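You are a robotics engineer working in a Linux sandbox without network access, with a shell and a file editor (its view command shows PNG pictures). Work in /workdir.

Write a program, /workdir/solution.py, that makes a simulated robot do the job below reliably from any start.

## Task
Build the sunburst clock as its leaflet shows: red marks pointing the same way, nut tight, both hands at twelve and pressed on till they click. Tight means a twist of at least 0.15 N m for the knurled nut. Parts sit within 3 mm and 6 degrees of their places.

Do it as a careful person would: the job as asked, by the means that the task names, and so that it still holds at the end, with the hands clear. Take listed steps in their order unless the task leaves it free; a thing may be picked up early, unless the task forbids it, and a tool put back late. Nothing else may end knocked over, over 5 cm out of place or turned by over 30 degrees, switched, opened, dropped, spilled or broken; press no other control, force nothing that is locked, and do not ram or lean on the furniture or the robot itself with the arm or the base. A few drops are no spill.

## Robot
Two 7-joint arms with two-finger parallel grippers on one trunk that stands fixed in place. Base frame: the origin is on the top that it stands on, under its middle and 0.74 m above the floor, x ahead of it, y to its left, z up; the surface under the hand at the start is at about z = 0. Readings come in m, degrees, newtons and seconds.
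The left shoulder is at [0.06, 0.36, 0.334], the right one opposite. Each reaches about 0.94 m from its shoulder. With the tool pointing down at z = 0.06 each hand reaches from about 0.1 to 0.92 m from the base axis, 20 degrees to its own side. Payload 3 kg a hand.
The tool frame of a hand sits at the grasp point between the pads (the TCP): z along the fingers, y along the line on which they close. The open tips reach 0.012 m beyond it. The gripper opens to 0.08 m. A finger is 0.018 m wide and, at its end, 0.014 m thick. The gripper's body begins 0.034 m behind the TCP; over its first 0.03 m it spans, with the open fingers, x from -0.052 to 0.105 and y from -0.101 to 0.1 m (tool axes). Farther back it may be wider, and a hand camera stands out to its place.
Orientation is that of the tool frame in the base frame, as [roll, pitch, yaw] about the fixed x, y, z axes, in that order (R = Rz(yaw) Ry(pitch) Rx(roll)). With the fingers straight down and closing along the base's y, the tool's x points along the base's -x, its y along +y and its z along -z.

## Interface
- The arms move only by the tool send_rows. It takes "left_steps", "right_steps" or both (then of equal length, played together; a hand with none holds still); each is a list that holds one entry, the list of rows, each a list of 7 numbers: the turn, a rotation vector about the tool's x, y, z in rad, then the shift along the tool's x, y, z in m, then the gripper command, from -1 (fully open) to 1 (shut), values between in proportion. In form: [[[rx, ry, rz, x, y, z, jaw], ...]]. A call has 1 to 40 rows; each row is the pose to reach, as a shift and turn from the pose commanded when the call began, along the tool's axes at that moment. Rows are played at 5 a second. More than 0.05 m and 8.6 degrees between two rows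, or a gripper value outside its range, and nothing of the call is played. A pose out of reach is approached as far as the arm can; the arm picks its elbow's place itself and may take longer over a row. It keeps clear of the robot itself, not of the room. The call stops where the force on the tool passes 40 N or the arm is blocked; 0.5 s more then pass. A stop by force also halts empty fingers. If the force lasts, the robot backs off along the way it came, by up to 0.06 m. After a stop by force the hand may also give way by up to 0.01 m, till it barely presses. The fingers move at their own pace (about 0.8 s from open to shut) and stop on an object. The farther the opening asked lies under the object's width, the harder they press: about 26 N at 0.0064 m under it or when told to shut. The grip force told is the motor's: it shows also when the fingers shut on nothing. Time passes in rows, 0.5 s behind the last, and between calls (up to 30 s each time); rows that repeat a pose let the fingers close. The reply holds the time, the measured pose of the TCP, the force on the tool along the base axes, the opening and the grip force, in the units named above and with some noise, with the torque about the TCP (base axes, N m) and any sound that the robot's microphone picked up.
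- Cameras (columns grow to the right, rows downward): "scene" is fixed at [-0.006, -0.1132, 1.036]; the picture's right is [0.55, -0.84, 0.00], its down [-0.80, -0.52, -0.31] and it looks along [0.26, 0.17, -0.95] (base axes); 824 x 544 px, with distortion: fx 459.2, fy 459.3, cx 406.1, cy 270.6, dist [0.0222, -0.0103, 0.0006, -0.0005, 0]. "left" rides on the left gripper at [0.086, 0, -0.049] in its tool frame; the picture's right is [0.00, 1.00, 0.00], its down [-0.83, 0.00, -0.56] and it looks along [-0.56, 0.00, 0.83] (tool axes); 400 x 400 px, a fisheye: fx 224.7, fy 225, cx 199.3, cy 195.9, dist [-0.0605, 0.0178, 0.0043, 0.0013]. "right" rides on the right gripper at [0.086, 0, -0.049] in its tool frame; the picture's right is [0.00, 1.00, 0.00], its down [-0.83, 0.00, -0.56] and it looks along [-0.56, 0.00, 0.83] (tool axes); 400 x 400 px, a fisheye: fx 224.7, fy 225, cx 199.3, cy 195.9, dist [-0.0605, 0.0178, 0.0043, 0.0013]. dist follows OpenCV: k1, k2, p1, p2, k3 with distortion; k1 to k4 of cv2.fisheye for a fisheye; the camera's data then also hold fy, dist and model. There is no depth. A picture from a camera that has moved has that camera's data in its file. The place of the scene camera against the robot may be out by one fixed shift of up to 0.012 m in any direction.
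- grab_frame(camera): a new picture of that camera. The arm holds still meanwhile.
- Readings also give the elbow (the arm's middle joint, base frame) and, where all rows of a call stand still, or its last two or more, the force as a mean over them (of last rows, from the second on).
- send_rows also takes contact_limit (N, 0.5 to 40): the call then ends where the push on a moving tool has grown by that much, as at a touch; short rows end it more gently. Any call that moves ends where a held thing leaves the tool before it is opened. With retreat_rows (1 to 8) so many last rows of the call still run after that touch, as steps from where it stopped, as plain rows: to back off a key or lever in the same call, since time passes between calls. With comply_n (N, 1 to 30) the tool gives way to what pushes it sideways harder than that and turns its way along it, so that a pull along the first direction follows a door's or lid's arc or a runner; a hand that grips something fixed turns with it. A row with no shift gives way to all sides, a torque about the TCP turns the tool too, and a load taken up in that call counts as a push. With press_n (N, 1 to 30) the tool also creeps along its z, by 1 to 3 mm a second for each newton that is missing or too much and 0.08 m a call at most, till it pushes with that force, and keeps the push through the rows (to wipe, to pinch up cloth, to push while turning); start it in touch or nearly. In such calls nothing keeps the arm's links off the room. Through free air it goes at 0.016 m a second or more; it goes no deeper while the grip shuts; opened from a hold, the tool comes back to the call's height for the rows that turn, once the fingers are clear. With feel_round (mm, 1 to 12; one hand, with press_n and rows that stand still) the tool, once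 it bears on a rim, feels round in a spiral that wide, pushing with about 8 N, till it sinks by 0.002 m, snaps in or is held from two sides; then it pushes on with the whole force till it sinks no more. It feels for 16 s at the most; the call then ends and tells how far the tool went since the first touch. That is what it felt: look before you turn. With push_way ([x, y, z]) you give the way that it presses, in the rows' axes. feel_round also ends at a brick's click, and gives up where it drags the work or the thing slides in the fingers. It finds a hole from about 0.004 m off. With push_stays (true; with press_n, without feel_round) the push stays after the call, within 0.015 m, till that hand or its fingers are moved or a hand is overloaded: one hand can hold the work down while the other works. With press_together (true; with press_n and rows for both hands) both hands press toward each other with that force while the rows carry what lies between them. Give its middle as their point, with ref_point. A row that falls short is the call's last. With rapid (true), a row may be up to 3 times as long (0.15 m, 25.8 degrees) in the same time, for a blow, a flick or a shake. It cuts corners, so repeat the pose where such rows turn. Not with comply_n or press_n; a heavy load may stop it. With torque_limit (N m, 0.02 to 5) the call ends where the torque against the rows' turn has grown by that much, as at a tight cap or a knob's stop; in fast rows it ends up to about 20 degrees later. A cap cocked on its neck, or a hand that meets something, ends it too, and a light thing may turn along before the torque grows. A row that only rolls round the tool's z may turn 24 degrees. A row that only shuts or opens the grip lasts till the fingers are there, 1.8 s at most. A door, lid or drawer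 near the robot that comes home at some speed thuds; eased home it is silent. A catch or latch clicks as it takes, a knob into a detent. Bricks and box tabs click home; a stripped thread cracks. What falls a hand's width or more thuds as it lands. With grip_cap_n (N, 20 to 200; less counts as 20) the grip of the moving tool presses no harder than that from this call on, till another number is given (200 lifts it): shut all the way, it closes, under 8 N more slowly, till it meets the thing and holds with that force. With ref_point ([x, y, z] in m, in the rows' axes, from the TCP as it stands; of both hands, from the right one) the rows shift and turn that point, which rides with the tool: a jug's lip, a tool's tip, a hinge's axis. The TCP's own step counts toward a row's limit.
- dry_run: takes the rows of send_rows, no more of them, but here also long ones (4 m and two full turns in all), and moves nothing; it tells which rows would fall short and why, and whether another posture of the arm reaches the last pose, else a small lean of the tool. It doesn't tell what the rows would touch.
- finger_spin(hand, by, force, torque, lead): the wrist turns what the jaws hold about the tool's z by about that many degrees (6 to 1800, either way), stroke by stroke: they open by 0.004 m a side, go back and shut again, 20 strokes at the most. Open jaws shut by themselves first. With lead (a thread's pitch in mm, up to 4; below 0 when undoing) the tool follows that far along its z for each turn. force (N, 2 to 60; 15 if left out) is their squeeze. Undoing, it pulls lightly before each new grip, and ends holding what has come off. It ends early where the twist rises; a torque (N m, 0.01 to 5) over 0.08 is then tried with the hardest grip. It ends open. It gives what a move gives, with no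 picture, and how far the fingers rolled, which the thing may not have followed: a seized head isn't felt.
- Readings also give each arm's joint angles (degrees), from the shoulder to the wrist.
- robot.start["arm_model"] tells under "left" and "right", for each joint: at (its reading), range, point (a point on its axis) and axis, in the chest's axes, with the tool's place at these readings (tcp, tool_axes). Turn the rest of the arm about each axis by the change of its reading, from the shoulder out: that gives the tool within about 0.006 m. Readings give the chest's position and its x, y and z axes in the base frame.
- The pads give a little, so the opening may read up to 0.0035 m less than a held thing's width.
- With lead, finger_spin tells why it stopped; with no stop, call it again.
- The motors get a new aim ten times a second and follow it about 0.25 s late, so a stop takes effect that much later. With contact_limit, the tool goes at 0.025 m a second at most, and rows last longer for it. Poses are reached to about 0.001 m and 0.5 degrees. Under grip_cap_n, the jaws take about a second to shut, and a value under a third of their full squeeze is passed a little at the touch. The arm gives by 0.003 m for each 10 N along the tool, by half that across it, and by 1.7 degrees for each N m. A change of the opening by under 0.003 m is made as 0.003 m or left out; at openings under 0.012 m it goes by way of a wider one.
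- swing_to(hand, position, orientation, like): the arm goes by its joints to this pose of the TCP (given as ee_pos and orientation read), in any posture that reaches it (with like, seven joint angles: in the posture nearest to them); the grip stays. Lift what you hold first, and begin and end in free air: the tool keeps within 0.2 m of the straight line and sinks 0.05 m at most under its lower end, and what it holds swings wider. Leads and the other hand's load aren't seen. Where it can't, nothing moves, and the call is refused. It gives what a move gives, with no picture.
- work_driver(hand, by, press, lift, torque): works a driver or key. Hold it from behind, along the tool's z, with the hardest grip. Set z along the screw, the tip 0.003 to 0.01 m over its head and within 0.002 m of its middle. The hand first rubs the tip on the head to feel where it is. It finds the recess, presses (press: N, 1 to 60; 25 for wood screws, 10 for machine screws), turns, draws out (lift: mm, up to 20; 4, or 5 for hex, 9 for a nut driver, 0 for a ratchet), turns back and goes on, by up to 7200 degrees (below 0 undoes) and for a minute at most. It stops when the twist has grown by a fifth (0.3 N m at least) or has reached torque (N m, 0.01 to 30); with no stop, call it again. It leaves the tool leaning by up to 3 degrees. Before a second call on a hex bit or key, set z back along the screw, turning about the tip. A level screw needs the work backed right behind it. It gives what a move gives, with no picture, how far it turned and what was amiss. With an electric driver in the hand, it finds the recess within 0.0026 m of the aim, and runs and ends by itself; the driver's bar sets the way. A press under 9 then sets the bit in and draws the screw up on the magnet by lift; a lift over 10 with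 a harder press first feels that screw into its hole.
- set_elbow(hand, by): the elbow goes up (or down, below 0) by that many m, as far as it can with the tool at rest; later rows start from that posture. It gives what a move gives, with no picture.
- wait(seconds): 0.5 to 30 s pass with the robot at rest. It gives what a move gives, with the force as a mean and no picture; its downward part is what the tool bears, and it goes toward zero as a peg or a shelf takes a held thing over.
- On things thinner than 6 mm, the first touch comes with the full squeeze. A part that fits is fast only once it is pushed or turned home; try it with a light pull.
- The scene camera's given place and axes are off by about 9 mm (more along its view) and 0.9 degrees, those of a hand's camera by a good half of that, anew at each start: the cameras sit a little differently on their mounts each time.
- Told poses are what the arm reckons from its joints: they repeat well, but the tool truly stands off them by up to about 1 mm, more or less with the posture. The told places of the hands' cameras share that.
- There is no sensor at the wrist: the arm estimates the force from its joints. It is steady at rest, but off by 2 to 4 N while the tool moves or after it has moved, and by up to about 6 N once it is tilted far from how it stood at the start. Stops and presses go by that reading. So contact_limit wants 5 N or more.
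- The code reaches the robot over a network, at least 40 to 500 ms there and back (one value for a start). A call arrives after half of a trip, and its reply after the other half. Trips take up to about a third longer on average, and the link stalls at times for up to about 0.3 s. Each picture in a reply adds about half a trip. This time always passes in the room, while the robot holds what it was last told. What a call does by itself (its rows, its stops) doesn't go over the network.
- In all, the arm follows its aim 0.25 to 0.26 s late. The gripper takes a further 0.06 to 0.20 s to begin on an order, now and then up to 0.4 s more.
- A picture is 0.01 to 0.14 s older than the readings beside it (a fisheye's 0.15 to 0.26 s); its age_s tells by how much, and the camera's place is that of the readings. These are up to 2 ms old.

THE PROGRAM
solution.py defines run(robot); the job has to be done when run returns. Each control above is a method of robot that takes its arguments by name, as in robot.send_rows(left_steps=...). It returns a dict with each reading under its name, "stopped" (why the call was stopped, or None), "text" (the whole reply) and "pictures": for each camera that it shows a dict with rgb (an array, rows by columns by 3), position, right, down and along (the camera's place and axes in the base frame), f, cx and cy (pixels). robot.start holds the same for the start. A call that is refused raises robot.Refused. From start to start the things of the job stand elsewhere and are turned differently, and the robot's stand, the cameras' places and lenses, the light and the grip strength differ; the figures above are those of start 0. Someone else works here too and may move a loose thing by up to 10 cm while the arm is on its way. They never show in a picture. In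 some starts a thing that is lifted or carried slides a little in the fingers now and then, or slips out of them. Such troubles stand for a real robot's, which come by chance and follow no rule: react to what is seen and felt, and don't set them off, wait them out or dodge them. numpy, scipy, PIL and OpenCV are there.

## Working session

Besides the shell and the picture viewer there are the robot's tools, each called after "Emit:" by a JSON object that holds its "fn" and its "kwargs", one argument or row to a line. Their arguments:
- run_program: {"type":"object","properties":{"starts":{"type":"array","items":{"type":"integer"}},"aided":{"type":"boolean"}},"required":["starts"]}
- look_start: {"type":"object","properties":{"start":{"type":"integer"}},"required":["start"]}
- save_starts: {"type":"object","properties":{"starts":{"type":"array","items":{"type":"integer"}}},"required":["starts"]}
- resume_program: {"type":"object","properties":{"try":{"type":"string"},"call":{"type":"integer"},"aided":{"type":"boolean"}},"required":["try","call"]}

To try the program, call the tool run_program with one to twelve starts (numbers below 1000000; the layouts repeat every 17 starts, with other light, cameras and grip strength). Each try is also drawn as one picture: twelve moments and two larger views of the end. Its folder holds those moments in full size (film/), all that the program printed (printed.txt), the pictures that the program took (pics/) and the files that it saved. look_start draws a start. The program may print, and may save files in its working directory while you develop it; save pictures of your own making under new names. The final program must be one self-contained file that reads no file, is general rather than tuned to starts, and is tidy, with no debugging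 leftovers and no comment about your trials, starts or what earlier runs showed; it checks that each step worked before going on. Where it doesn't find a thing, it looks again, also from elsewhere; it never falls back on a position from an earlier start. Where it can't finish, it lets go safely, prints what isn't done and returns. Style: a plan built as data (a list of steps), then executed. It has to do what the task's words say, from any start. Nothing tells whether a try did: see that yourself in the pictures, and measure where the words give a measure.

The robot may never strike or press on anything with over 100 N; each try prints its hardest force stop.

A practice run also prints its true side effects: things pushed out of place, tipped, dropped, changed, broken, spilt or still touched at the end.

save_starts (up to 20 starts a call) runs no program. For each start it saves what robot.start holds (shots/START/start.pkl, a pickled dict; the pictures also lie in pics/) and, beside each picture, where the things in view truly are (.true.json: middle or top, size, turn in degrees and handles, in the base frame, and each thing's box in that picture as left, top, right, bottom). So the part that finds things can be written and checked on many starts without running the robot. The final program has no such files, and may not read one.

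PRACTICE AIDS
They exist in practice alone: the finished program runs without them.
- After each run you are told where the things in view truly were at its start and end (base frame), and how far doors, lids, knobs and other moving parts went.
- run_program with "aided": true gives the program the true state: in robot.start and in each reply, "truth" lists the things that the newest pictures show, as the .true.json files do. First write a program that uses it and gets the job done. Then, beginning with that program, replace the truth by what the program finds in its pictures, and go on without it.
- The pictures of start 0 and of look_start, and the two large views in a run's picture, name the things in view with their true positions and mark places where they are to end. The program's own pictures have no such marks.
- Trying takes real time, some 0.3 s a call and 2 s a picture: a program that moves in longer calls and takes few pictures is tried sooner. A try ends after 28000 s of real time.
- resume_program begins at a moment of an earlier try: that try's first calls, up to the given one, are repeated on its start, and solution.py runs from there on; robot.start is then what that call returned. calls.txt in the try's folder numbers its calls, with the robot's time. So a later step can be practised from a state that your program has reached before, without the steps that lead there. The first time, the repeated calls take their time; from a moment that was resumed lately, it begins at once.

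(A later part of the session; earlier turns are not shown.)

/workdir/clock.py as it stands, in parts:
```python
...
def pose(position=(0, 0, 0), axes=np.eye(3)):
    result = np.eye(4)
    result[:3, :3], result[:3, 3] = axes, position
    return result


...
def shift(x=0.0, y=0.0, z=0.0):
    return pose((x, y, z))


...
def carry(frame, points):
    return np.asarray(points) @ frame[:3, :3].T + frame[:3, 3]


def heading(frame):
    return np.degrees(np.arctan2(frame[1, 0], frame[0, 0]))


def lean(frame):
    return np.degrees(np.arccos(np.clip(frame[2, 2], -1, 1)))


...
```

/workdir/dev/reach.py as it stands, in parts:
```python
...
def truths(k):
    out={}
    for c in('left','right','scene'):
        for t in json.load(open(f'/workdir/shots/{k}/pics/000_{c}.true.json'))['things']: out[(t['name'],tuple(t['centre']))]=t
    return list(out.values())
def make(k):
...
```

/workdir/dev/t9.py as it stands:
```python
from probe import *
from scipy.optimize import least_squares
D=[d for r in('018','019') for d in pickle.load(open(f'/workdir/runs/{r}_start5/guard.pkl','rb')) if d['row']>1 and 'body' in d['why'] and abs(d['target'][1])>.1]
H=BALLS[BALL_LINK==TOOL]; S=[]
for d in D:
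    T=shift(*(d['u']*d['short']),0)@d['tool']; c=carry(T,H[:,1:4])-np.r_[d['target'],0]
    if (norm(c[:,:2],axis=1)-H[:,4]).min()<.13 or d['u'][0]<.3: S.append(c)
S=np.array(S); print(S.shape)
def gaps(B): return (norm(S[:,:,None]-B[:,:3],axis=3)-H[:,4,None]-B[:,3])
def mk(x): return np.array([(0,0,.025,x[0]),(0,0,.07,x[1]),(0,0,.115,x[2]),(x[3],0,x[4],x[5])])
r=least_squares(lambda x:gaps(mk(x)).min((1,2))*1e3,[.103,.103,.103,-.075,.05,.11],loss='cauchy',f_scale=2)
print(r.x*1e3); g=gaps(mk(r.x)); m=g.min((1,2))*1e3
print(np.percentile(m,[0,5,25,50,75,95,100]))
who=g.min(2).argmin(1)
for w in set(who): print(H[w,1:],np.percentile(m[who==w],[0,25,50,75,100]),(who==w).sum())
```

```bash
cd /workdir; sed -n 244,330p runs/015_start7/log.txt | cut -c1-220; grep -n "nut height" runs/015_start7/log.txt | cut -c1-150 | tail -50; cat runs/008_start8/printed.txt | head -60 | cut -c1-250
```

```text
== 9 nut tight call 350 t=495.4 real=517
 #351 stand_on_axis r {} z=79.7 F=[-0.9, -2.1, 0.1] T=-0.02 gap=0.0343/0.0 ['stops so far: 1, the hardest at 40 N']
 #352 stand_on_axis r {} z=104.3 F=[-1.6, -0.6, 0.0] T=-0.12 gap=0.0343/0.0 ['stops so far: 1, the hardest at 40 N']
 #353 look r {} z=103.9 F=[-2.1, -0.9, 1.4] T=-0.1 gap=0.0343/0.1 ['stops so far: 1, the hardest at 40 N']
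   fit#354 see_back clock back q=0.79 n=278 d=[-0.44  0.01  0.02 -0.02  0.06  0.04] at=[373.44 -25.44  -0.53]
 #355 stand_on_axis r {'contact_limit': 8.0} z=59.8 F=[-1.2, -0.1, 1.2] T=0.15 gap=0.0343/0.0 ['stops so far: 1, the hardest at 40 N']
 #356 tighten r {'contact_limit': 7.0} z=44.1 F=[-1.5, 0.0, 0.6] T=-0.09 gap=0.0343/0.1 ['stops so far: 1, the hardest at 40 N']
 #357 grip_nut r {} z=44.0 F=[0.5, -2.0, 1.7] T=-0.05 gap=0.0244/26.4 ['stops so far: 1, the hardest at 40 N']
 #358 tighten r {'press_n': 15.0, 'torque_limit': 0.22} z=41.3 F=[-0.2, -1.4, 1.8] T=0.06 gap=0.0242/26.0 ['stops so far: 1, the hardest at 40 N', 'stopped in row 8 (right hand): the torque grew by the amount asked; the 
 #359 ease r {} z=41.3 F=[-0.8, -0.1, 1.2] T=0.07 gap=0.0242/25.9 ['stops so far: 1, the hardest at 40 N']
 #360 release_nut r {} z=41.3 F=[-0.7, -0.8, 0.7] T=0.06 gap=0.0363/0.1 ['stops so far: 1, the hardest at 40 N']
 #361 release_nut r {} z=44.2 F=[-0.4, -1.5, 0.3] T=0.02 gap=0.0363/0.1 ['stops so far: 1, the hardest at 40 N']
 #362 look r {} z=44.0 F=[-0.5, -1.0, 0.6] T=0.04 gap=0.0363/0.0 ['stops so far: 1, the hardest at 40 N']
   fit#363 see_back clock back q=0.78 n=193 d=[ 0.36  1.04  0.45 -0.1   0.01 -3.83] at=[373.73 -24.39  -0.08]
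   fit#363 nut_height nut q=0.14 n=37 d=[ 0.06  0.06  1.69 -0.    0.    0.  ] at=[373.89 -24.34  31.61]
   fit#363 nut_height nut q=0.03 n=37 d=[0.04 0.01 0.09 0.   0.   0.  ] at=[373.87 -24.39  33.01]
   fit#363 nut_height nut q=0.89 n=37 d=[ 0.01  0.    0.73  0.01  0.   -0.  ] at=[373.86 -24.4   36.65]
   nut height 7.73 [(-91.0, 0.0), (55.0, 0.036)]
 #364 tighten r {} z=44.3 F=[-1.0, -1.3, 0.5] T=0.03 gap=0.0363/0.0 ['stops so far: 1, the hardest at 40 N']
 #365 grip_nut r {} z=44.3 F=[-0.7, -1.6, 0.6] T=0.01 gap=0.0248/26.5 ['stops so far: 1, the hardest at 40 N']
 #366 tighten r {'press_n': 15.0, 'torque_limit': 0.22} z=41.4 F=[0.5, -2.2, 2.4] T=-0.16 gap=0.0244/25.2 ['stops so far: 1, the hardest at 40 N', 'stopped in row 7 (right hand): the torque grew by the amount asked; the 
 #367 ease r {} z=41.4 F=[0.8, -3.1, 1.8] T=-0.18 gap=0.0244/26.0 ['stops so far: 1, the hardest at 40 N']
 #368 release_nut r {} z=42.3 F=[-1.3, -1.9, 1.8] T=-0.16 gap=0.0363/0.0 ['stops so far: 1, the hardest at 40 N']
 #369 release_nut r {} z=45.2 F=[-1.5, -0.4, 1.7] T=-0.13 gap=0.0363/0.3 ['stops so far: 1, the hardest at 40 N']
 #370 look r {} z=45.0 F=[-1.5, -1.6, 2.1] T=-0.11 gap=0.0363/0.0 ['stops so far: 1, the hardest at 40 N']
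   fit#371 see_back clock back q=0.84 n=192 d=[-0.29 -0.58  0.14 -0.05  0.07  0.63] at=[373.44 -24.96   0.06]
   fit#371 nut_height nut q=0.22 n=37 d=[-0.07 -0.01  1.88 -0.   -0.    0.  ] at=[373.5  -24.96  31.94]
   fit#371 nut_height nut q=0.22 n=37 d=[ 0.06  0.01 -0.88  0.    0.   -0.  ] at=[373.63 -24.93  32.19]
   fit#371 nut_height nut q=0.92 n=37 d=[-0.09 -0.03  0.21  0.   -0.   -0.  ] at=[373.5  -24.97  36.28]
   nut height 7.21 [(-90.0, 0.0), (-56.0, 0.036)]
 #372 tighten r {} z=44.9 F=[-0.7, -1.0, 1.6] T=-0.1 gap=0.0363/0.1 ['stops so far: 1, the hardest at 40 N']
 #373 grip_nut r {} z=44.9 F=[-0.8, -1.6, 1.7] T=-0.11 gap=0.0246/25.8 ['stops so far: 1, the hardest at 40 N']
 #374 tighten r {'press_n': 15.0, 'torque_limit': 0.22} z=41.7 F=[0.0, 0.2, 2.2] T=0.0 gap=0.0244/26.4 ['stops so far: 1, the hardest at 40 N', 'stopped in row 7 (right hand): the torque grew by the amount asked; the com
 #375 ease r {} z=41.7 F=[0.5, -0.5, 2.5] T=-0.01 gap=0.0244/26.0 ['stops so far: 1, the hardest at 40 N']
 #376 release_nut r {} z=42.4 F=[-1.4, -0.8, 1.6] T=-0.04 gap=0.0363/0.0 ['stops so far: 1, the hardest at 40 N']
 #377 release_nut r {} z=45.0 F=[-2.3, -0.6, 1.8] T=-0.01 gap=0.0363/0.1 ['stops so far: 1, the hardest at 40 N']
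 #378 look r {} z=44.9 F=[-2.4, -0.9, 1.4] T=0.0 gap=0.0363/0.1 ['stops so far: 1, the hardest at 40 N']
   fit#379 see_back clock back q=0.80 n=190 d=[-0.04 -0.51 -0.07  0.04 -0.05  4.18] at=[373.4  -25.47  -0.  ]
   fit#379 nut_height nut q=0.19 n=37 d=[ 0.01  0.02  1.77 -0.    0.    0.  ] at=[373.51 -25.46  31.77]
   fit#379 nut_height nut q=0.92 n=37 d=[ 0.04  0.04  2.82  0.01  0.   -0.  ] at=[373.56 -25.43  35.82]
   fit#379 nut_height nut q=0.92 n=37 d=[ 0.05  0.02 -0.15  0.01  0.   -0.  ] at=[373.57 -25.45  35.85]
   nut height 6.82 [(-86.0, 0.0), (-151.0, 0.035)]
 #380 tighten r {} z=44.9 F=[-2.4, -0.9, 1.4] T=-0.01 gap=0.0363/0.0 ['stops so far: 1, the hardest at 40 N']
 #381 grip_nut r {} z=44.9 F=[-2.9, -1.2, 1.4] T=0.0 gap=0.0248/25.9 ['stops so far: 1, the hardest at 40 N']
 #382 tighten r {'press_n': 15.0, 'torque_limit': 0.22} z=43.2 F=[-3.8, -6.3, 15.1] T=-0.02 gap=0.0248/26.1 ['stops so far: 1, the hardest at 40 N']
 #383 ease r {} z=43.2 F=[0.5, -2.1, 1.0] T=-0.06 gap=0.0248/26.2 ['stops so far: 1, the hardest at 40 N']
 #384 release_nut r {} z=42.9 F=[-1.2, -0.7, 1.0] T=-0.05 gap=0.0358/0.1 ['stops so far: 1, the hardest at 40 N']
 #385 release_nut r {} z=45.0 F=[-0.9, -1.5, 1.8] T=-0.09 gap=0.0358/0.1 ['stops so far: 1, the hardest at 40 N']
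 #386 release_nut r {} z=43.6 F=[-1.5, -1.2, 1.8] T=-0.01 gap=0.0358/0.1 ['stops so far: 1, the hardest at 40 N']
 #387 release_nut r {} z=45.3 F=[-0.5, -0.8, -0.2] T=-0.11 gap=0.0358/0.1 ['stops so far: 1, the hardest at 40 N']
 #388 look r {} z=45.2 F=[-0.3, -0.7, -0.2] T=-0.12 gap=0.0358/0.1 ['stops so far: 1, the hardest at 40 N']
   fit#389 see_back clock back q=0.80 n=192 d=[-0.41  0.94  0.11  0.03  0.01  0.03] at=[372.92 -24.56   0.11]
   fit#389 nut_height nut q=0.19 n=37 d=[ 0.07  0.05  1.81 -0.    0.    0.  ] at=[373.1  -24.53  31.92]
   fit#389 nut_height nut q=0.84 n=37 d=[-0.01  0.02  2.23 -0.    0.   -0.  ] at=[373.04 -24.57  35.34]
   fit#389 nut_height nut q=0.84 n=37 d=[ 0.01 -0.01 -0.74  0.    0.   -0.  ] at=[373.05 -24.59  35.38]
   nut height 6.23 [(-86.0, 0.0), (30.0, 0.035)]
 #390 tighten r {} z=45.5 F=[-2.0, -1.4, 0.0] T=-0.08 gap=0.0358/0.1 ['stops so far: 1, the hardest at 40 N']
 #391 grip_nut r {} z=45.4 F=[-1.8, -2.3, 0.1] T=-0.07 gap=0.0248/25.9 ['stops so far: 1, the hardest at 40 N']
 #392 tighten r {'press_n': 15.0, 'torque_limit': 0.22} z=42.4 F=[-4.4, -5.8, 15.2] T=-0.07 gap=0.0248/25.7 ['stops so far: 1, the hardest at 40 N']
 #393 ease r {} z=42.4 F=[-2.0, -2.9, 5.0] T=-0.07 gap=0.0248/25.6 ['stops so far: 1, the hardest at 40 N']
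 #394 release_nut r {} z=42.4 F=[-0.8, -1.3, 1.5] T=-0.05 gap=0.0358/0.0 ['stops so far: 1, the hardest at 40 N']
 #395 release_nut r {} z=44.4 F=[-1.4, -0.4, 1.3] T=-0.02 gap=0.0358/0.1 ['stops so far: 1, the hardest at 40 N']
 #396 grip_nut r {} z=44.4 F=[-0.9, -0.5, 1.9] T=0.01 gap=0.0246/26.2 ['stops so far: 1, the hardest at 40 N']
 #397 tighten r {'press_n': 15.0, 'torque_limit': 0.22} z=41.3 F=[-0.2, -3.1, 13.2] T=0.07 gap=0.0244/26.1 ['stops so far: 1, the hardest at 40 N']
 #398 ease r {} z=41.3 F=[0.6, 0.6, 5.6] T=0.04 gap=0.0244/26.3 ['stops so far: 1, the hardest at 40 N']
 #399 release_nut r {} z=41.3 F=[-0.8, -0.6, 1.2] T=0.0 gap=0.0364/0.2 ['stops so far: 1, the hardest at 40 N']
 #400 release_nut r {} z=44.1 F=[-1.7, -1.4, 0.9] T=-0.08 gap=0.0364/0.0 ['stops so far: 1, the hardest at 40 N']
 #401 release_nut r {} z=43.8 F=[-1.6, -2.0, 1.7] T=-0.13 gap=0.0364/0.2 ['stops so far: 1, the hardest at 40 N']
 #402 release_nut r {} z=44.9 F=[-1.5, -1.2, -0.3] T=-0.11 gap=0.0364/0.0 ['stops so far: 1, the hardest at 40 N']
 #403 grip_nut r {} z=45.0 F=[-1.1, -0.5, 0.5] T=-0.11 gap=0.0244/26.4 ['stops so far: 1, the hardest at 40 N']
 #404 tighten r {'press_n': 15.0, 'torque_limit': 0.22} z=41.9 F=[-1.4, -2.0, 2.4] T=-0.08 gap=0.0244/26.3 ['stops so far: 1, the hardest at 40 N', 'stopped in row 7 (right hand): the torque grew by the amount asked; the
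 #405 ease r {} z=41.9 F=[-1.8, -2.7, 1.8] T=-0.1 gap=0.0244/26.2 ['stops so far: 1, the hardest at 40 N']
 #406 release_nut r {} z=42.7 F=[0.4, -0.4, 0.3] T=-0.11 gap=0.0363/0.2 ['stops so far: 1, the hardest at 40 N']
 #407 release_nut r {} z=44.6 F=[-1.0, -1.0, 0.0] T=0.06 gap=0.0363/0.0 ['stops so far: 1, the hardest at 40 N']
 #408 look r {} z=44.4 F=[-1.2, -0.6, 0.1] T=0.07 gap=0.0363/0.1 ['stops so far: 1, the hardest at 40 N']
   fit#409 see_back clock back q=0.26 n=191 d=[-0.27  1.08 -0.23  0.21  0.02  1.16] at=[372.56 -23.51  -0.11]
   fit#409 seek_back clock back q=0.72 n=191 d=[ 2.48  1.77 -0.17  0.01  0.24 -0.8 ] at=[372.74 -23.43  -0.17]
   fit#409 seek_back clock back q=0.17 n=96 d=[-0.78 -1.23  1.22  0.15  0.04  0.  ] at=[498.56 -88.97   1.22]
   fit#409 seek_back clock back q=0.09 n=107 d=[-0.99 -2.97 -0.16 -0.05  0.    0.88] at=[ 438.78 -141.69   -0.16]
   fit#409 seek_back clock back q=0.73 n=191 d=[-0.01  0.    0.03  0.02  0.05  0.01] at=[372.74 -23.43  -0.14]
   fit#409 nut_height nut q=0.92 n=37 d=[-0.06 -0.    3.82  0.   -0.   -0.  ] at=[372.84 -23.47  33.68]
   fit#409 nut_height nut q=0.92 n=37 d=[-0.04 -0.02  0.84  0.   -0.   -0.  ] at=[372.86 -23.5   33.7 ]
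   fit#409 nut_height nut q=0.92 n=37 d=[-0.02 -0.04 -2.13  0.   -0.   -0.  ] at=[372.87 -23.52  33.73]
   nut height 4.82 [(-105.0, 0.0), (-68.0, 0.033)]
 #410 tighten r {} z=44.5 F=[-0.4, -0.6, 0.3] T=0.06 gap=0.0363/0.1 ['stops so far: 1, the hardest at 40 N']
 #411 grip_nut r {} z=44.4 F=[-0.6, -0.6, 0.5] T=0.08 gap=0.0245/26.0 ['stops so far: 1, the hardest at 40 N']
 #412 tighten r {'press_n': 15.0, 'torque_limit': 0.22} z=41.2 F=[0.5, -1.3, 14.4] T=0.05 gap=0.0244/25.9 ['stops so far: 1, the hardest at 40 N']
648:   nut height 0.6 [(-110.0, 0.0), (111.0, 0.029)]
724:   nut height 0.6 [(-113.0, 0.0), (99.0, 0.029)]
740:   nut height 0.5 [(-120.0, 0.0), (93.0, 0.029)]
811:   nut height 0.46 [(-122.0, 0.0), (86.0, 0.029)]
823:   nut height 0.37 [(-121.0, 0.0), (87.0, 0.029)]
897:   nut height 0.7 [(-125.0, 0.0), (80.0, 0.029)]
916:   nut height 0.4 [(-156.0, 0.0), (49.0, 0.029)]
936:   nut height 0.54 [(-160.0, 0.0), (44.0, 0.029)]
1012:   nut height 0.52 [(-167.0, 0.0), (34.0, 0.029)]
1024:   nut height 0.46 [(-167.0, 0.0), (34.0, 0.029)]
1101:   nut height 0.18 [(-171.0, 0.0), (27.0, 0.029)]
1113:   nut height 0.51 [(-174.0, 0.0), (24.0, 0.029)]
1202:   nut height 0.4 [(154.0, 0.0), (-11.0, 0.029)]
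1294:   nut height 0.39 [(150.0, 0.0), (-17.0, 0.029)]
1306:   nut height 0.43 [(153.0, 0.0), (-15.0, 0.029)]
1402:   nut height 0.06 [(148.0, 0.0), (-21.0, 0.029)]
1418:   nut height 0.47 [(130.0, 0.0), (-40.0, 0.029)]
1489:   nut height 0.59 [(127.0, 0.0), (-44.0, 0.029)]
1506:   nut height 0.53 [(119.0, 0.0), (-52.0, 0.029)]
1592:   nut height 0.54 [(115.0, 0.0), (-58.0, 0.029)]
1605:   nut height 0.46 [(115.0, 0.0), (-58.0, 0.029)]
1691:   nut height 0.51 [(111.0, 0.0), (-63.0, 0.029)]
1703:   nut height 0.51 [(112.0, 0.0), (-63.0, 0.029)]
1793:   nut height 0.52 [(109.0, 0.0), (-66.0, 0.029)]
1809:   nut height 0.38 [(91.0, 0.0), (-85.0, 0.029)]
1901:   nut height 0.41 [(87.0, 0.0), (-91.0, 0.029)]
1913:   nut height 0.4 [(86.0, 0.0), (-91.0, 0.029)]
2004:   nut height 0.39 [(83.0, 0.0), (-95.0, 0.029)]
2016:   nut height 0.34 [(85.0, 0.0), (-93.0, 0.029)]
2096:   nut height 0.36 [(81.0, 0.0), (-99.0, 0.029)]
2112:   nut height 0.42 [(74.0, 0.0), (-106.0, 0.029)]
2204:   nut height 0.49 [(69.0, 0.0), (-112.0, 0.029)]
2217:   nut height 0.46 [(70.0, 0.0), (-110.0, 0.029)]
2304:   nut height 0.49 [(67.0, 0.0), (-115.0, 0.029)]
2320:   nut height 0.62 [(61.0, 0.0), (-121.0, 0.029)]
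2409:   nut height 0.58 [(58.0, 0.0), (-124.0, 0.029)]
2421:   nut height 0.55 [(56.0, 0.0), (-126.0, 0.029)]
2525:   nut height 0.51 [(54.0, 0.0), (-129.0, 0.029)]
2541:   nut height 0.42 [(24.0, 0.0), (-159.0, 0.029)]
2639:   nut height 0.44 [(21.0, 0.0), (-163.0, 0.029)]
2655:   nut height 0.55 [(4.0, 0.0), (-180.0, 0.029)]
2740:   nut height 0.57 [(1.0, 0.0), (176.0, 0.029)]
2764:   nut height 0.32 [(-5.0, 0.0), (170.0, 0.029)]
2872:   nut height 0.38 [(-11.0, 0.0), (163.0, 0.029)]
2884:   nut height 0.34 [(-11.0, 0.0), (164.0, 0.029)]
2995:   nut height 0.38 [(-18.0, 0.0), (156.0, 0.029)]
3007:   nut height 0.37 [(-22.0, 0.0), (152.0, 0.029)]
3070:   nut height 0.38 [(-25.0, 0.0), (149.0, 0.029)]
3082:   nut height 0.41 [(-28.0, 0.0), (145.0, 0.029)]
3144:   nut height 0.33 [(-33.0, 0.0), (140.0, 0.029)]
choice left 2.3 0 [ 56.  27.  19. 126. -18.  29.  44.]
   fit#8 nut q=1.00 n=37 d=[ 0.53 -0.31 -0.43  0.01 -0.01  0.  ]
   fit#11 nut q=0.91 n=74 d=[-0.53  0.53  1.42 -0.04 -0.04 -0.  ]
 #12 send_rows {'contact_limit': 7} z=14.7 F=[1.3, -0.8, 0.1] gap=0.0367 stop=None []
   fit#15 nut q=0.94 n=33 d=[ 0.24  0.06  0.03 -0.16 -0.14 -0.  ]
   fit#19 nut held q=0.94 n=33 d=[ 0.05 -0.15 -0.03 -0.47 -0.46 -0.  ]
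   fit#19 clock back q=0.90 n=239 d=[-0.39 -1.3  -0.15 -0.07 -0.08 -0.17]
   fit#22 nut held q=1.00 n=33 d=[ 0.07  0.03  0.    0.06 -0.04 -0.  ]
   fit#22 clock back q=0.88 n=222 d=[-0.07 -0.02 -0.11 -0.   -0.04 -0.01]
 #24 send_rows {'contact_limit': 6} z=51.4 F=[1.1, 0.4, 1.5] gap=0.0245 stop=stopped in row 24 (left hand): the force on the tool changed by as much as was asked; the commanded pose now lies on the row's line, as far along as the tool got []
   fit#26 nut held q=0.85 n=33 d=[-0.13  0.04 -0.01 -0.59 -0.22  0.  ]
   fit#26 clock back q=0.86 n=183 d=[ 0.09  0.97  0.32 -0.04  0.02 -0.05]
seat [ 0.14 -0.58  7.81 -0.25 -0.31  0.11]
   truth [([0.348, 0.008, 0.041], 163.0, 0, [0.036, 0.045]), ([0.383, -0.433, 0.005], 177.0, 0, [0.0, 0.009])]
 #27 finger_spin {'by': 360, 'lead': 1.0, 'torque': 0.2} z=50.3 F=[1.8, -1.0, 0.2] gap=0.0389 stop=None []
t: 420.5
left_ee_pos: [0.3475, 0.0095, 0.0503]
left_orientation: [-179.9, 1.0, -46.2]
left_force: [1.8, -1.0, 0.2]
left_mean force: [1.67, -1.03, 0.3]
left_ft_torque: [0.15, 0.14, -0.01]
left_finger_gap: 0.0389
left_grip_force: 0.0
left_joint angles: [-2.8, 30.3, 45.7, 140.5, -51.3, 27.8, -139.3]
left_elbow: [0.2719, 0.3112, 0.5778]
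right_ee_pos: [0.3313, -0.6822, 0.4283]
right_orientation: [-180.0, -0.1, 80.0]
right_force: [-0.8, -1.3, 1.1]
right_mean force: [-0.82, -1.3, 1.07]
right_ft_torque: [0.06, 0.01, 0.19]
right_finger_gap: 0.0166
right_grip_force: 0.0
right_joint angles: [-48.9, -25.0, -0.9, 130.1, -0.3, 75.0, 50.4]
right_elbow: [0.0201, -0.3159, 0.6551]
chest position: [0.0001, 0.0001, 0.334]
chest axes: [[1.0, 0.0, 0.0], [0.0, 1.0, 0.0], [0.0, 0.0, 1.0]]
fingers rolled: 360.0
strokes: 3
   truth [([0.347, 0.009, 0.04], 163.0, 0, [0.035, 0.044]), ([0.383, -0.433, 0.005], 177.0, 0, [0.0, 0.009])]
   truth [([0.357, 0.008, 0.028], -96.0, 0, [0.0, 0.056])]
 #30 finger_spin {'by': 360, 'lead': 1.0, 'torque': 0.2} z=49.3 F=[0.6, -1.4, 0.4] gap=0.0389 stop=None []
t: 450.1
left_ee_pos: [0.3474, 0.0105, 0.0493]
left_orientation: [-180.0, 1.1, -46.2]
left_force: [0.6, -1.4, 0.4]
left_mean force: [0.57, -1.22, 0.0]
left_ft_torque: [0.17, -0.06, 0.03]
left_finger_gap: 0.0389
left_grip_force: 0.0
left_joint angles: [-4.0, 31.0, 46.6, 140.5, -52.4, 28.5, -138.7]
left_elbow: [0.275, 0.3148, 0.5758]
right_ee_pos: [0.3313, -0.6822, 0.4284]
right_orientation: [-180.0, -0.1, 80.0]
right_force: [-0.9, -1.3, 1.1]
right_mean force: [-0.87, -1.26, 1.08]
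right_ft_torque: [0.05, 0.0, 0.2]
right_finger_gap: 0.0166
right_grip_force: 0.0
right_joint angles: [-48.9, -25.0, -0.9, 130.1, -0.3, 75.0, 50.4]
right_elbow: [0.0201, -0.3159, 0.6551]
```

```bash
cd /workdir/dev; cat > t11.py <<'E'
from reach import *
for k in (0,1,5,15,16,12,4):
    T=truths(k)
    print(k,[ (t['centre'],t['size'],t['yaw']) for t in T if t['name']=='ray rest'][:1])
    j=make(k); print('   ',' '.join(f"{t.shape.name.split()[1][:1]}({t.pose[0,3]*1e3:.0f},{t.pose[1,3]*1e3:.0f},{heading(t.pose):.0f})" for t in sorted(j.loose,key=lambda t:t.pose[0,3]) if t.shape in RAYS))
E
python t11.py; ls ../runs/015_start5/pics | head -40
```

```text
0 [([0.281, 0.262, 0.005], [0.06, 0.28, 0.01], -89.0)]
    b(166,262,89) t(213,263,89) b(260,264,91) t(307,265,91) b(353,266,93) t(401,268,93)
1 [([0.361, 0.413, 0.005], [0.06, 0.28, 0.01], -81.0)]
    b(248,398,97) t(294,406,97) b(340,413,99) t(387,421,99) b(432,428,101) t(478,436,101)
5 [([0.317, 0.328, 0.005], [0.06, 0.28, 0.01], -98.0)]
    b(204,346,80) t(250,340,80) b(297,333,82) t(343,327,82) b(389,320,84) t(436,314,84)
15 [([0.307, 0.321, 0.005], [0.06, 0.28, 0.01], -82.0)]
    b(194,309,96) t(240,315,96) b(286,321,98) t(333,328,98) b(379,334,100) t(426,341,100)
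16 [([0.311, 0.177, 0.005], [0.06, 0.28, 0.01], -89.0)]
    b(197,179,89) t(244,180,89) b(290,180,91) t(338,181,91) b(384,181,93) t(432,182,93)
12 [([0.281, 0.024, 0.005], [0.06, 0.28, 0.01], -73.0)]
    b(171,-7,105) t(215,7,105) b(260,20,107) t(305,34,107) b(350,47,109) t(394,61,109)
4 [([0.35, 0.234, 0.005], [0.06, 0.28, 0.01], -99.0)]
    b(238,254,79) t(284,247,79) b(330,240,81) t(376,233,81) b(422,226,83) t(469,219,83)
000_left.json
000_left.png
000_right.json
000_right.png
000_scene.json
000_scene.png
007_right.json
007_right.png
011_right.json
011_right.png
014_right.json
014_right.png
018_right.json
018_right.png
021_right.json
021_right.png
025_right.json
025_right.png
029_right.json
029_right.png
032_right.json
032_right.png
039_left.json
039_left.png
043_left.json
043_left.png
047_left.json
047_left.png
051_left.json
051_left.png
056_left.json
056_left.png
059_left.json
059_left.png
063_left.json
063_left.png
069_left.json
069_left.png
073_left.json
073_left.png
```

Emit:
{"fn": "look_start", "kwargs": {
  "start": 5
}}

```text
t: 0.0
left_ee_pos: [0.5689, 0.4008, 0.263]
left_orientation: [-180.0, 0.0, -180.0]
left_force: [0.0, 0.0, 0.0]
left_ft_torque: [0.0, 0.0, 0.0]
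left_finger_gap: 0.0799
left_grip_force: 0.1
left_joint angles: [-4.5, -1.5, 0.0, 131.2, -0.1, 50.3, -4.5]
left_elbow: [0.134, 0.3659, 0.652]
right_ee_pos: [0.5401, -0.1039, 0.2699]
right_orientation: [180.0, 0.0, -180.0]
right_force: [0.0, 0.0, 0.0]
right_ft_torque: [0.0, 0.0, 0.0]
right_finger_gap: 0.0799
right_grip_force: 0.0
right_joint angles: [50.6, 3.7, -22.8, 124.0, 1.8, 52.6, 26.8]
right_elbow: [0.146, -0.3061, 0.6449]
chest position: [-0.0001, -0.0, 0.334]
chest axes: [[1.0, 0.0004, 0.0], [-0.0004, 1.0, 0.0], [0.0, 0.0, 1.0]]
pictures: runs/020_start5/pics/000_scene.png, runs/020_start5/pics/000_right.png, runs/020_start5/pics/000_left.png
```

View /workdir/runs/020_start5/pics/000_scene.png

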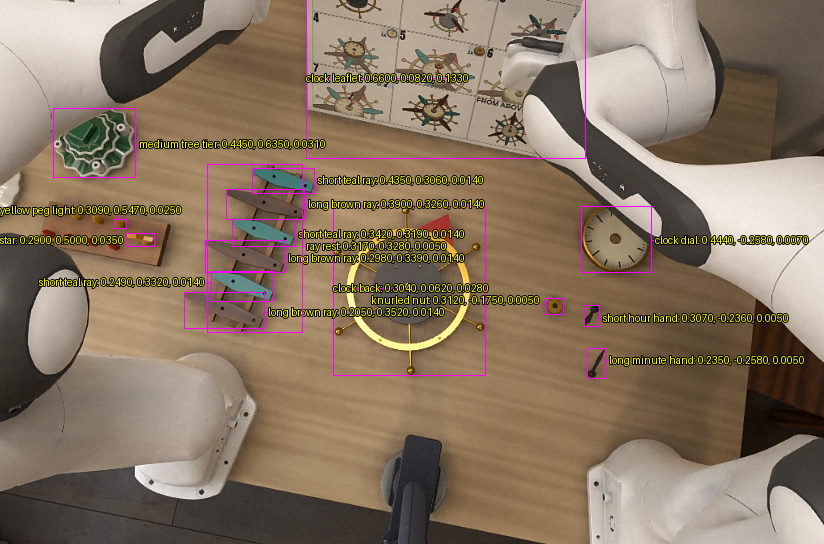

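```bash
cd /workdir; cat runs/019_start5/printed.txt | head -80; grep -n "REFUSED" -B3 runs/015_start7/log.txt | cut -c1-200 | head -30
```

```text
right 97 180 [ 133.    21.3  -42.9  153.3 -153.3  -28.8  -32.2]
 -28  140+3 B  128+3 B  200+19B  200+21B  200+30B  200+39B  200+35B
 -24  143+4 B  131+4 B  200+14B  200+18B  200+24B  200+37B  200+29B
 -20  146+4 B  134+4 B  200+5 B  200+12B  200+15B  200+15B  200+24B
 -15  149+6 B  137+6 B  140+3 B  200+5 B  200+5 B  155+4 B  176+3 B
 -10  155+5 B  143+3 B  143+5 B  140+5 B  143+5 B  158+6 B  179+3 B
   0  164+6 B  149+5 B  152+5 B  149+5 B  152+5 B  170+4 B  185+4 B
right 50 180 the right arm found no free way
right 10 180 [  48.5   22.3  -46.1  153.5 -150.7  -29.5  -35.4]
 -28  128+6 B  128+4 B  125+5 B  200+3 j  125+5 B  128+4 B  140+3 B
 -24  134+4 B  131+5 B  128+6 B  128+4 B  131+4 B  131+5 B  143+3 B
 -20  137+5 B  134+6 B  134+4 B  131+5 B  134+5 B  134+5 B  146+4 B
 -15  143+4 B  140+4 B  140+3 B  137+4 B  140+4 B  140+4 B  152+3 B
 -10  149+3 B  143+6 B  143+5 B  143+3 B  146+3 B  143+5 B  155+5 B
   0  158+4 B  152+4 B  152+6 B  152+3 B  152+6 B  155+3 B  173+6 B
right 50 0 [ 29.   -0.3  20.8 165.5   0.   44.9  -0.3]
   0  173+6 B  190+4 B  207+4 B  207+7 B  207+5 B  190+5 B  160+7 B
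  15  164+6 j  173+7 B  186+5 B  186+6 B  186+6 B  177+5 B  169+7 B
  30  143+6 B  155+5 B  161+4 B  161+3 B  161+4 B  155+5 B  146+4 B
  38  137+5 B  143+5 B  146+4 B  143+6 B  146+4 B  143+5 B  137+5 B
  45  131+3 B  134+4 B  134+5 B  131+5 B  134+4 B  134+4 B  131+4 B
  52  125+4 B  122+5 B  122+4 B  119+5 B  122+4 B  122+5 B  122+6 B
right 97 0 no posture
left 97 180 [ 51.9  28.9  33.5 133.1 -67.1  16.1  61.1]
 -28  140+3 B  128+3 B  200+19B  200+21B  200+21B  200+18B  200+17B
 -24  143+3 B  131+4 B  200+13B  200+18B  200+18B  146+6 B  200+15B
 -20  146+4 B  134+5 B  134+5 B  200+12B  200+13B  152+3 B  200+17B
 -15  149+6 B  140+3 B  140+4 B  200+5 B  200+4 B  155+4 B  200+9 B
 -10  155+5 B  143+4 B  143+5 B  140+6 B  143+5 B  158+5 B  179+3 B
   0  173+5 B  155+3 B  152+5 B  149+6 B  152+5 B  167+4 B  185+3 B
left 60 180 [ 48.8  29.4  27.6 131.2 -10.7  12.3 -37.5]
 -28  137+5 B  128+6 B  128+4 B  125+4 B  128+4 B  128+6 B  134+5 B
 -24  140+6 B  134+4 B  131+6 B  128+6 B  131+5 B  134+4 B  140+3 B
 -20  146+3 B  137+4 B  137+4 B  134+4 B  137+4 B  137+4 B  143+4 B
 -15  149+5 B  140+6 B  140+6 B  140+3 B  140+6 B  140+6 B  149+3 B
 -10  155+5 B  146+4 B  146+5 B  143+5 B  146+5 B  146+4 B  152+5 B
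   0  173+6 B  155+3 B  155+4 B  152+5 B  155+4 B  152+6 B  164+3 B
left 80 0 [  28.9   34.4   42.6  132.4 -129.4    5.5  -90.6]
   0  169+4 B  186+7 B  207+4 B  207+6 B  207+4 B  190+5 B  173+3 B
  15  152+5 B  173+6 B  186+4 B  186+5 B  186+5 B  177+3 B  156+4 B
  30  143+4 B  155+4 B  158+6 B  158+5 B  161+3 B  155+5 B  146+5 B
  38  137+3 B  143+4 B  146+3 B  143+5 B  146+3 B  143+5 B  200+13B
  45  128+5 B  131+6 B  134+3 B  131+5 B  134+3 B  200+4 B  200+21B
  52  125+5 B  122+4 B  122+3 B  119+3 B  200+8 j  200+9 B  200+24B
left 60 90 [  50.4   23.4   22.5  134.   -20.7   25.5 -120.1]
 -15  203+4 B  203+6 B  203+7 B  199+7 B  194+5 B  177+4 B  147+6 B
   0  173+5 B  190+4 B  199+7 B  199+7 B  199+6 B  190+4 B  173+6 B
  30  143+7 B  160+7 B  186+6 B  199+6 B  207+4 B  211+7 B  224+4 B
left 60 -90 [ 58.5  22.4  15.2 134.1 -13.7  24.9  55. ]
 -15  147+4 B  173+6 B  194+3 B  199+7 B  207+5 B  203+4 B  186+6 B
   0  160+6 B  186+5 B  199+5 B  203+5 B  199+6 B  186+6 B  164+4 B
  30  207+6 B  216+6 B  211+4 B  199+5 B  186+6 B  164+4 B  143+5 B
173-   fit#260 pick dial q=0.89 n=281 d=[-0.23 -0.27 -0.12 -0.18  0.38 -0.01] at=[ 280.78 -413.63    0.23]
174- #261 pick r {'contact_limit': 7.0} z=16.9 F=[-0.8, -0.6, 1.6] T=-0.01 gap=0.016/0.1 
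175-   fit#264 pick dial q=0.91 n=123 d=[ 0.06  0.02  0.05 -0.35  0.28 -0.01] at=[ 280.84 -413.64    0.28]
176: #267 swing_to REFUSED it found no way there; nothing moved
--
185- #280 pick r {'contact_limit': 7.0} z=17.5 F=[-1.2, -0.5, 2.0] T=0.0 gap=0.015/0.1 
186- #281 pick r {'contact_limit': 7.0} z=16.8 F=[-1.2, -0.3, 1.0] T=0.0 gap=0.015/0.2 
187-   fit#284 pick dial q=0.90 n=122 d=[ 0.54  0.4   0.03 -0.23  0.31  0.01] at=[ 281.   -413.87    0.41]
188: #287 swing_to REFUSED it found no way there; nothing moved
```

```bash
cd /workdir; sed -n 160,208p runs/015_start7/log.txt | cut -c1-170 | grep -v "fit#"; sed -n 264,272p runs/015_start7/calls.txt | cut -c1-300;  sed -n 286,290p runs/015_start7/calls.txt | cut -c1-300; grep -h "REFUSED" runs/01[5-9]*/log.txt | cut -c1-200 | sort | uniq -c | head
```

```text
== 7 dial on, red marks the same way call 215 t=301.2 real=332
choice ('right', np.float64(3.8), 0, -105, array([ 38.,  -1., -25., 161., -68., -12.,  34.]), np.float64(-50.0))
choice ('right', np.float64(2.8), 0, -105, array([ -8.,  13.,   6., 164., -66.,  -3.,  20.]), np.float64(-50.0))
choice ('right', np.float64(3.8), 0, 0, array([-42.,  15.,  51., 155., 142., -19.,  77.]), np.float64(-50.0))
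 #258 pick r {'contact_limit': 8.0} z=33.0 F=[-1.5, -0.7, 1.1] T=0.02 gap=0.016/0.1 
 #261 pick r {'contact_limit': 7.0} z=16.9 F=[-0.8, -0.6, 1.6] T=-0.01 gap=0.016/0.1 
 #267 swing_to REFUSED it found no way there; nothing moved
 #269 set_down r {'contact_limit': 6.0} z=17.2 F=[-1.5, 0.2, 3.3] T=0.0 gap=0.005/26.3 ['stopped in row 21 (right hand): the force on the tool changed by as much as was a
choice ('right', np.float64(4.7), 0, 0, array([-42.,  15.,  51., 155., 142., -19.,  77.]), np.float64(-50.0))
 #276 pick r {'contact_limit': 8.0} z=33.0 F=[-0.5, -0.9, 2.4] T=0.04 gap=0.015/0.1 
 #279 pick r {'contact_limit': 7.0} z=17.2 F=[-1.9, 0.2, 1.3] T=0.03 gap=0.015/0.0 
 #280 pick r {'contact_limit': 7.0} z=17.5 F=[-1.2, -0.5, 2.0] T=0.0 gap=0.015/0.1 
 #281 pick r {'contact_limit': 7.0} z=16.8 F=[-1.2, -0.3, 1.0] T=0.0 gap=0.015/0.2 
 #287 swing_to REFUSED it found no way there; nothing moved
 #289 set_down r {'contact_limit': 6.0} z=15.8 F=[-1.0, -0.3, 2.4] T=-0.01 gap=0.005/25.7 ['stopped in row 21 (right hand): the force on the tool changed by as much as wa
choice ('right', np.float64(3.8), 0, -105, array([ 19.,  14., -29., 167., -52.,   4.,  -5.]), np.float64(-50.0))
 #300 pick r {'contact_limit': 8.0} z=32.0 F=[-1.8, -0.2, 0.9] T=-0.13 gap=0.015/0.0 
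 #301 pick r {'contact_limit': 8.0} z=33.4 F=[-0.3, 0.1, 0.5] T=-0.16 gap=0.015/0.1 
 #304 pick r {'contact_limit': 7.0} z=17.0 F=[-2.0, -0.7, 2.4] T=0.07 gap=0.015/0.0 
 #313 lower r {'contact_limit': 8.0} z=76.7 F=[-3.2, 0.1, 0.0] T=-0.03 gap=0.0048/26.1 
 #317 lower r {'contact_limit': 6.0} z=43.0 F=[0.3, -1.0, 3.7] T=0.05 gap=0.0048/26.5 
   offset [ 0.28  0.05  0.47  0.09 -0.2   0.23]
   offset [ 0.28  0.05  0.47  0.09 -0.2   0.23]
   offset [ 0.28  0.05  0.47  0.09 -0.2   0.23]
264 374.9 s grab_frame
265 376.6 s send_rows
266 378.1 s swing_to
267 379.6 s swing_to
268 384.7 s send_rows
269 386.1 s send_rows
270 387.9 s send_rows
271 392.3 s send_rows
272 393.1 s swing_to
286 407.9 s swing_to
287 413.0 s send_rows
288 414.4 s send_rows
289 416.3 s send_rows
290 418.4 s send_rows
      1  #137 swing_to REFUSED it found no way there; nothing moved
      1  #144 swing_to REFUSED it found no way there; nothing moved
      1  #150 swing_to REFUSED it found no way there; nothing moved
      1  #157 swing_to REFUSED it found no way there; nothing moved
      1  #163 swing_to REFUSED it found no way there; nothing moved
      1  #165 swing_to REFUSED it found no way there; nothing moved
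      1  #172 swing_to REFUSED it found no way there; nothing moved
      1  #178 swing_to REFUSED it found no way there; nothing moved
      1  #267 swing_to REFUSED it found no way there; nothing moved
      1  #287 swing_to REFUSED it found no way there; nothing moved
```

```bash
cd /workdir/dev; cat >> t9.py <<'E'
for d in D:
    T=shift(*(d['u']*d['short']),0)@d['tool']; c=carry(T,H[:,1:4])-np.r_[d['target'],0]
    G=norm(c[:,None]-mk([.105,.106,.105,-.075,.04,.103])[:,:3],axis=2)-H[:,4,None]-mk([.105,.106,.105,-.075,.04,.103])[:,3]
    i,b=np.unravel_index(G.argmin(),G.shape)
    if i==12: print(round(180-lean(T)),round(norm(T[:2,3]-d['target'])*1e3),round(G.min()*1e3),b,(norm(c[i,:2])*1e3).round(),(c[i,2]*1e3).round(),end=' | ')
E
python t9.py
```

```text
(466, 13, 3)
[103.  106.5 104.5 132.7  -2.2  31.4]
[-26.9  -9.1  -3.2   0.3   4.1  11.2  22.6]
[ 0.  -0.1 -0.1  0. ] [-10.1  -1.6   0.6   4.2  22.6] 115
[ 0.  -0.1 -0.1  0. ] [-3.8 -1.4  0.5  2.9  8.2] 20
[ 0.   0.1 -0.1  0. ] [-13.8  -2.1   0.7   3.2  13.9] 123
[ 0.   0.1 -0.1  0. ] [-4.4 -1.   3.2 11.3 21.9] 20
[-0.   0.  -0.1  0. ] [-3.8  2.6  5.9  8.8 11.9] 58
[ 0.1  0.  -0.1  0. ] [-26.9  -6.7  -3.5  -0.2  12.2] 130
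30 150 -3 2 120.0 143.0 | 0 194 0 2 126.0 124.0 | 0 196 1 2 126.0 102.0 | 30 162 -2 2 119.0 151.0 | 30 150 -2 2 121.0 141.0 | 0 189 -1 1 125.0 85.0 | 0 215 1 2 127.0 113.0 | 0 186 -1 2 125.0 107.0 | 38 151 -5 2 119.0 135.0 | 15 172 -3 2 122.0 121.0 | 30 139 -5 2 101.0 181.0 | 10 215 2 1 128.0 82.0 | 15 193 -3 1 122.0 92.0 | 38 118 -27 2 82.0 169.0 | 0 210 2 1 128.0 90.0 | 15 161 -3 2 118.0 150.0 | 30 162 -6 2 114.0 153.0 | 0 212 -1 1 126.0 82.0 | 38 144 3 2 119.0 164.0 | 15 191 -3 1 122.0 93.0 | 38 146 -4 2 118.0 145.0 | 0 204 2 2 128.0 118.0 | 0 206 2 1 128.0 86.0 | 10 224 4 2 130.0 113.0 | 0 207 0 2 126.0 116.0 | 10 234 12 2 137.0 129.0 | 10 214 1 1 128.0 64.0 | 10 218 4 2 130.0 112.0 | 15 172 -5 2 121.0 113.0 | 15 190 -2 2 123.0 134.0 | 0 214 1 2 126.0 126.0 | 10 225 30 2 155.0 123.0 | 0 210 3 2 127.0 138.0 | 0 213 3 2 129.0 116.0 | 0 192 -1 2 125.0 128.0 | 10 208 2 1 128.0 81.0 | 0 199 1 2 124.0 142.0 | 10 206 12 2 137.0 105.0 | 0 167 -6 2 119.0 107.0 | 0 184 -3 1 124.0 77.0 | 15 180 -1 2 125.0 116.0 | 0 206 4 2 129.0 96.0 | 30 145 4 2 112.0 182.0 | 38 146 -4 2 119.0 141.0 | 0 189 -1 2 124.0 105.0 | 0 211 2 2 126.0 97.0 | 0 209 -3 2 120.0 142.0 | 10 270 53 2 179.0 119.0 | 15 160 -7 2 119.0 116.0 | 30 164 -4 2 122.0 129.0 | 10 224 2 1 129.0 71.0 | 38 149 -12 2 113.0 128.0 | 0 202 1 1 127.0 84.0 | 0 214 2 2 128.0 117.0 | 0 211 2 1 129.0 76.0 | 0 192 -2 2 124.0 113.0 | 0 211 3 2 128.0 124.0 | 0 194 -2 1 125.0 69.0 | 0 211 0 1 127.0 69.0 | 0 214 -2 1 125.0 69.0 | 0 212 1 1 128.0 69.0 | 0 195 -1 1 126.0 69.0 | 15 180 -2 1 123.0 92.0 | 15 191 -2 1 123.0 92.0 | 15 192 -5 1 121.0 92.0 | 15 192 -1 1 124.0 92.0 | 15 183 1 1 126.0 92.0 | 15 176 10 1 135.0 92.0 | 30 150 -6 2 120.0 109.0 | 30 161 -5 2 120.0 109.0 | 30 166 -7 2 119.0 109.0 | 30 165 -10 2 115.0 109.0 | 30 166 -7 2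 119.0 109.0 | 30 161 -5 2 120.0 109.0 | 30 151 -5 2 121.0 109.0 | 38 143 -6 2 120.0 115.0 | 38 149 -7 2 119.0 115.0 | 38 151 -9 2 117.0 115.0 | 38 150 -12 2 114.0 115.0 | 38 151 -9 2 117.0 115.0 | 38 149 -7 2 119.0 115.0 | 38 143 -6 2 120.0 115.0 | 45 135 -7 2 119.0 118.0 | 45 139 -7 2 119.0 118.0 | 45 140 -9 2 117.0 118.0 | 45 137 -13 2 113.0 118.0 | 45 139 -10 2 116.0 118.0 | 45 139 -7 2 119.0 118.0 | 45 136 -6 2 120.0 118.0 | 52 130 -4 2 122.0 120.0 | 52 128 -7 2 119.0 120.0 | 52 128 -9 2 116.0 120.0 | 52 126 -12 2 114.0 120.0 | 52 128 -9 2 116.0 120.0 | 52 128 -7 2 119.0 120.0 | 52 129 -5 2 121.0 120.0 | 0 193 -3 1 124.0 69.0 | 0 211 0 1 127.0 69.0 | 0 213 -3 1 124.0 69.0 | 0 211 0 1 127.0 69.0 | 0 195 -1 1 126.0 69.0 | 15 157 -8 1 117.0 92.0 | 15 179 -3 1 123.0 92.0 | 15 190 -3 1 122.0 92.0 | 15 191 -5 1 120.0 92.0 | 15 191 -2 1 123.0 92.0 | 15 181 -1 1 124.0 92.0 | 15 160 -5 1 120.0 92.0 | 30 148 -8 2 118.0 109.0 | 30 160 -6 2 119.0 109.0 | 30 165 -8 2 118.0 109.0 | 30 164 -11 2 114.0 109.0 | 30 165 -8 2 118.0 109.0 | 30 161 -5 2 120.0 109.0 | 30 152 -4 2 122.0 109.0 | 38 141 -8 2 118.0 115.0 | 38 148 -8 2 118.0 115.0 | 38 150 -10 2 116.0 115.0 | 38 149 -13 2 113.0 115.0 | 38 150 -10 2 116.0 115.0 | 38 149 -7 2 119.0 115.0 | 45 134 -8 2 118.0 118.0 | 45 138 -8 2 118.0 118.0 | 45 138 -11 2 115.0 118.0 | 45 137 -13 2 113.0 118.0 | 45 138 -11 2 115.0 118.0 | 52 131 -3 2 123.0 120.0 | 52 127 -8 2 118.0 120.0 | 52 127 -10 2 115.0 120.0 | 52 124 -14 2 112.0 120.0 | 30 151 -5 2 121.0 109.0 | 30 149 -7 2 119.0 109.0 | 
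```

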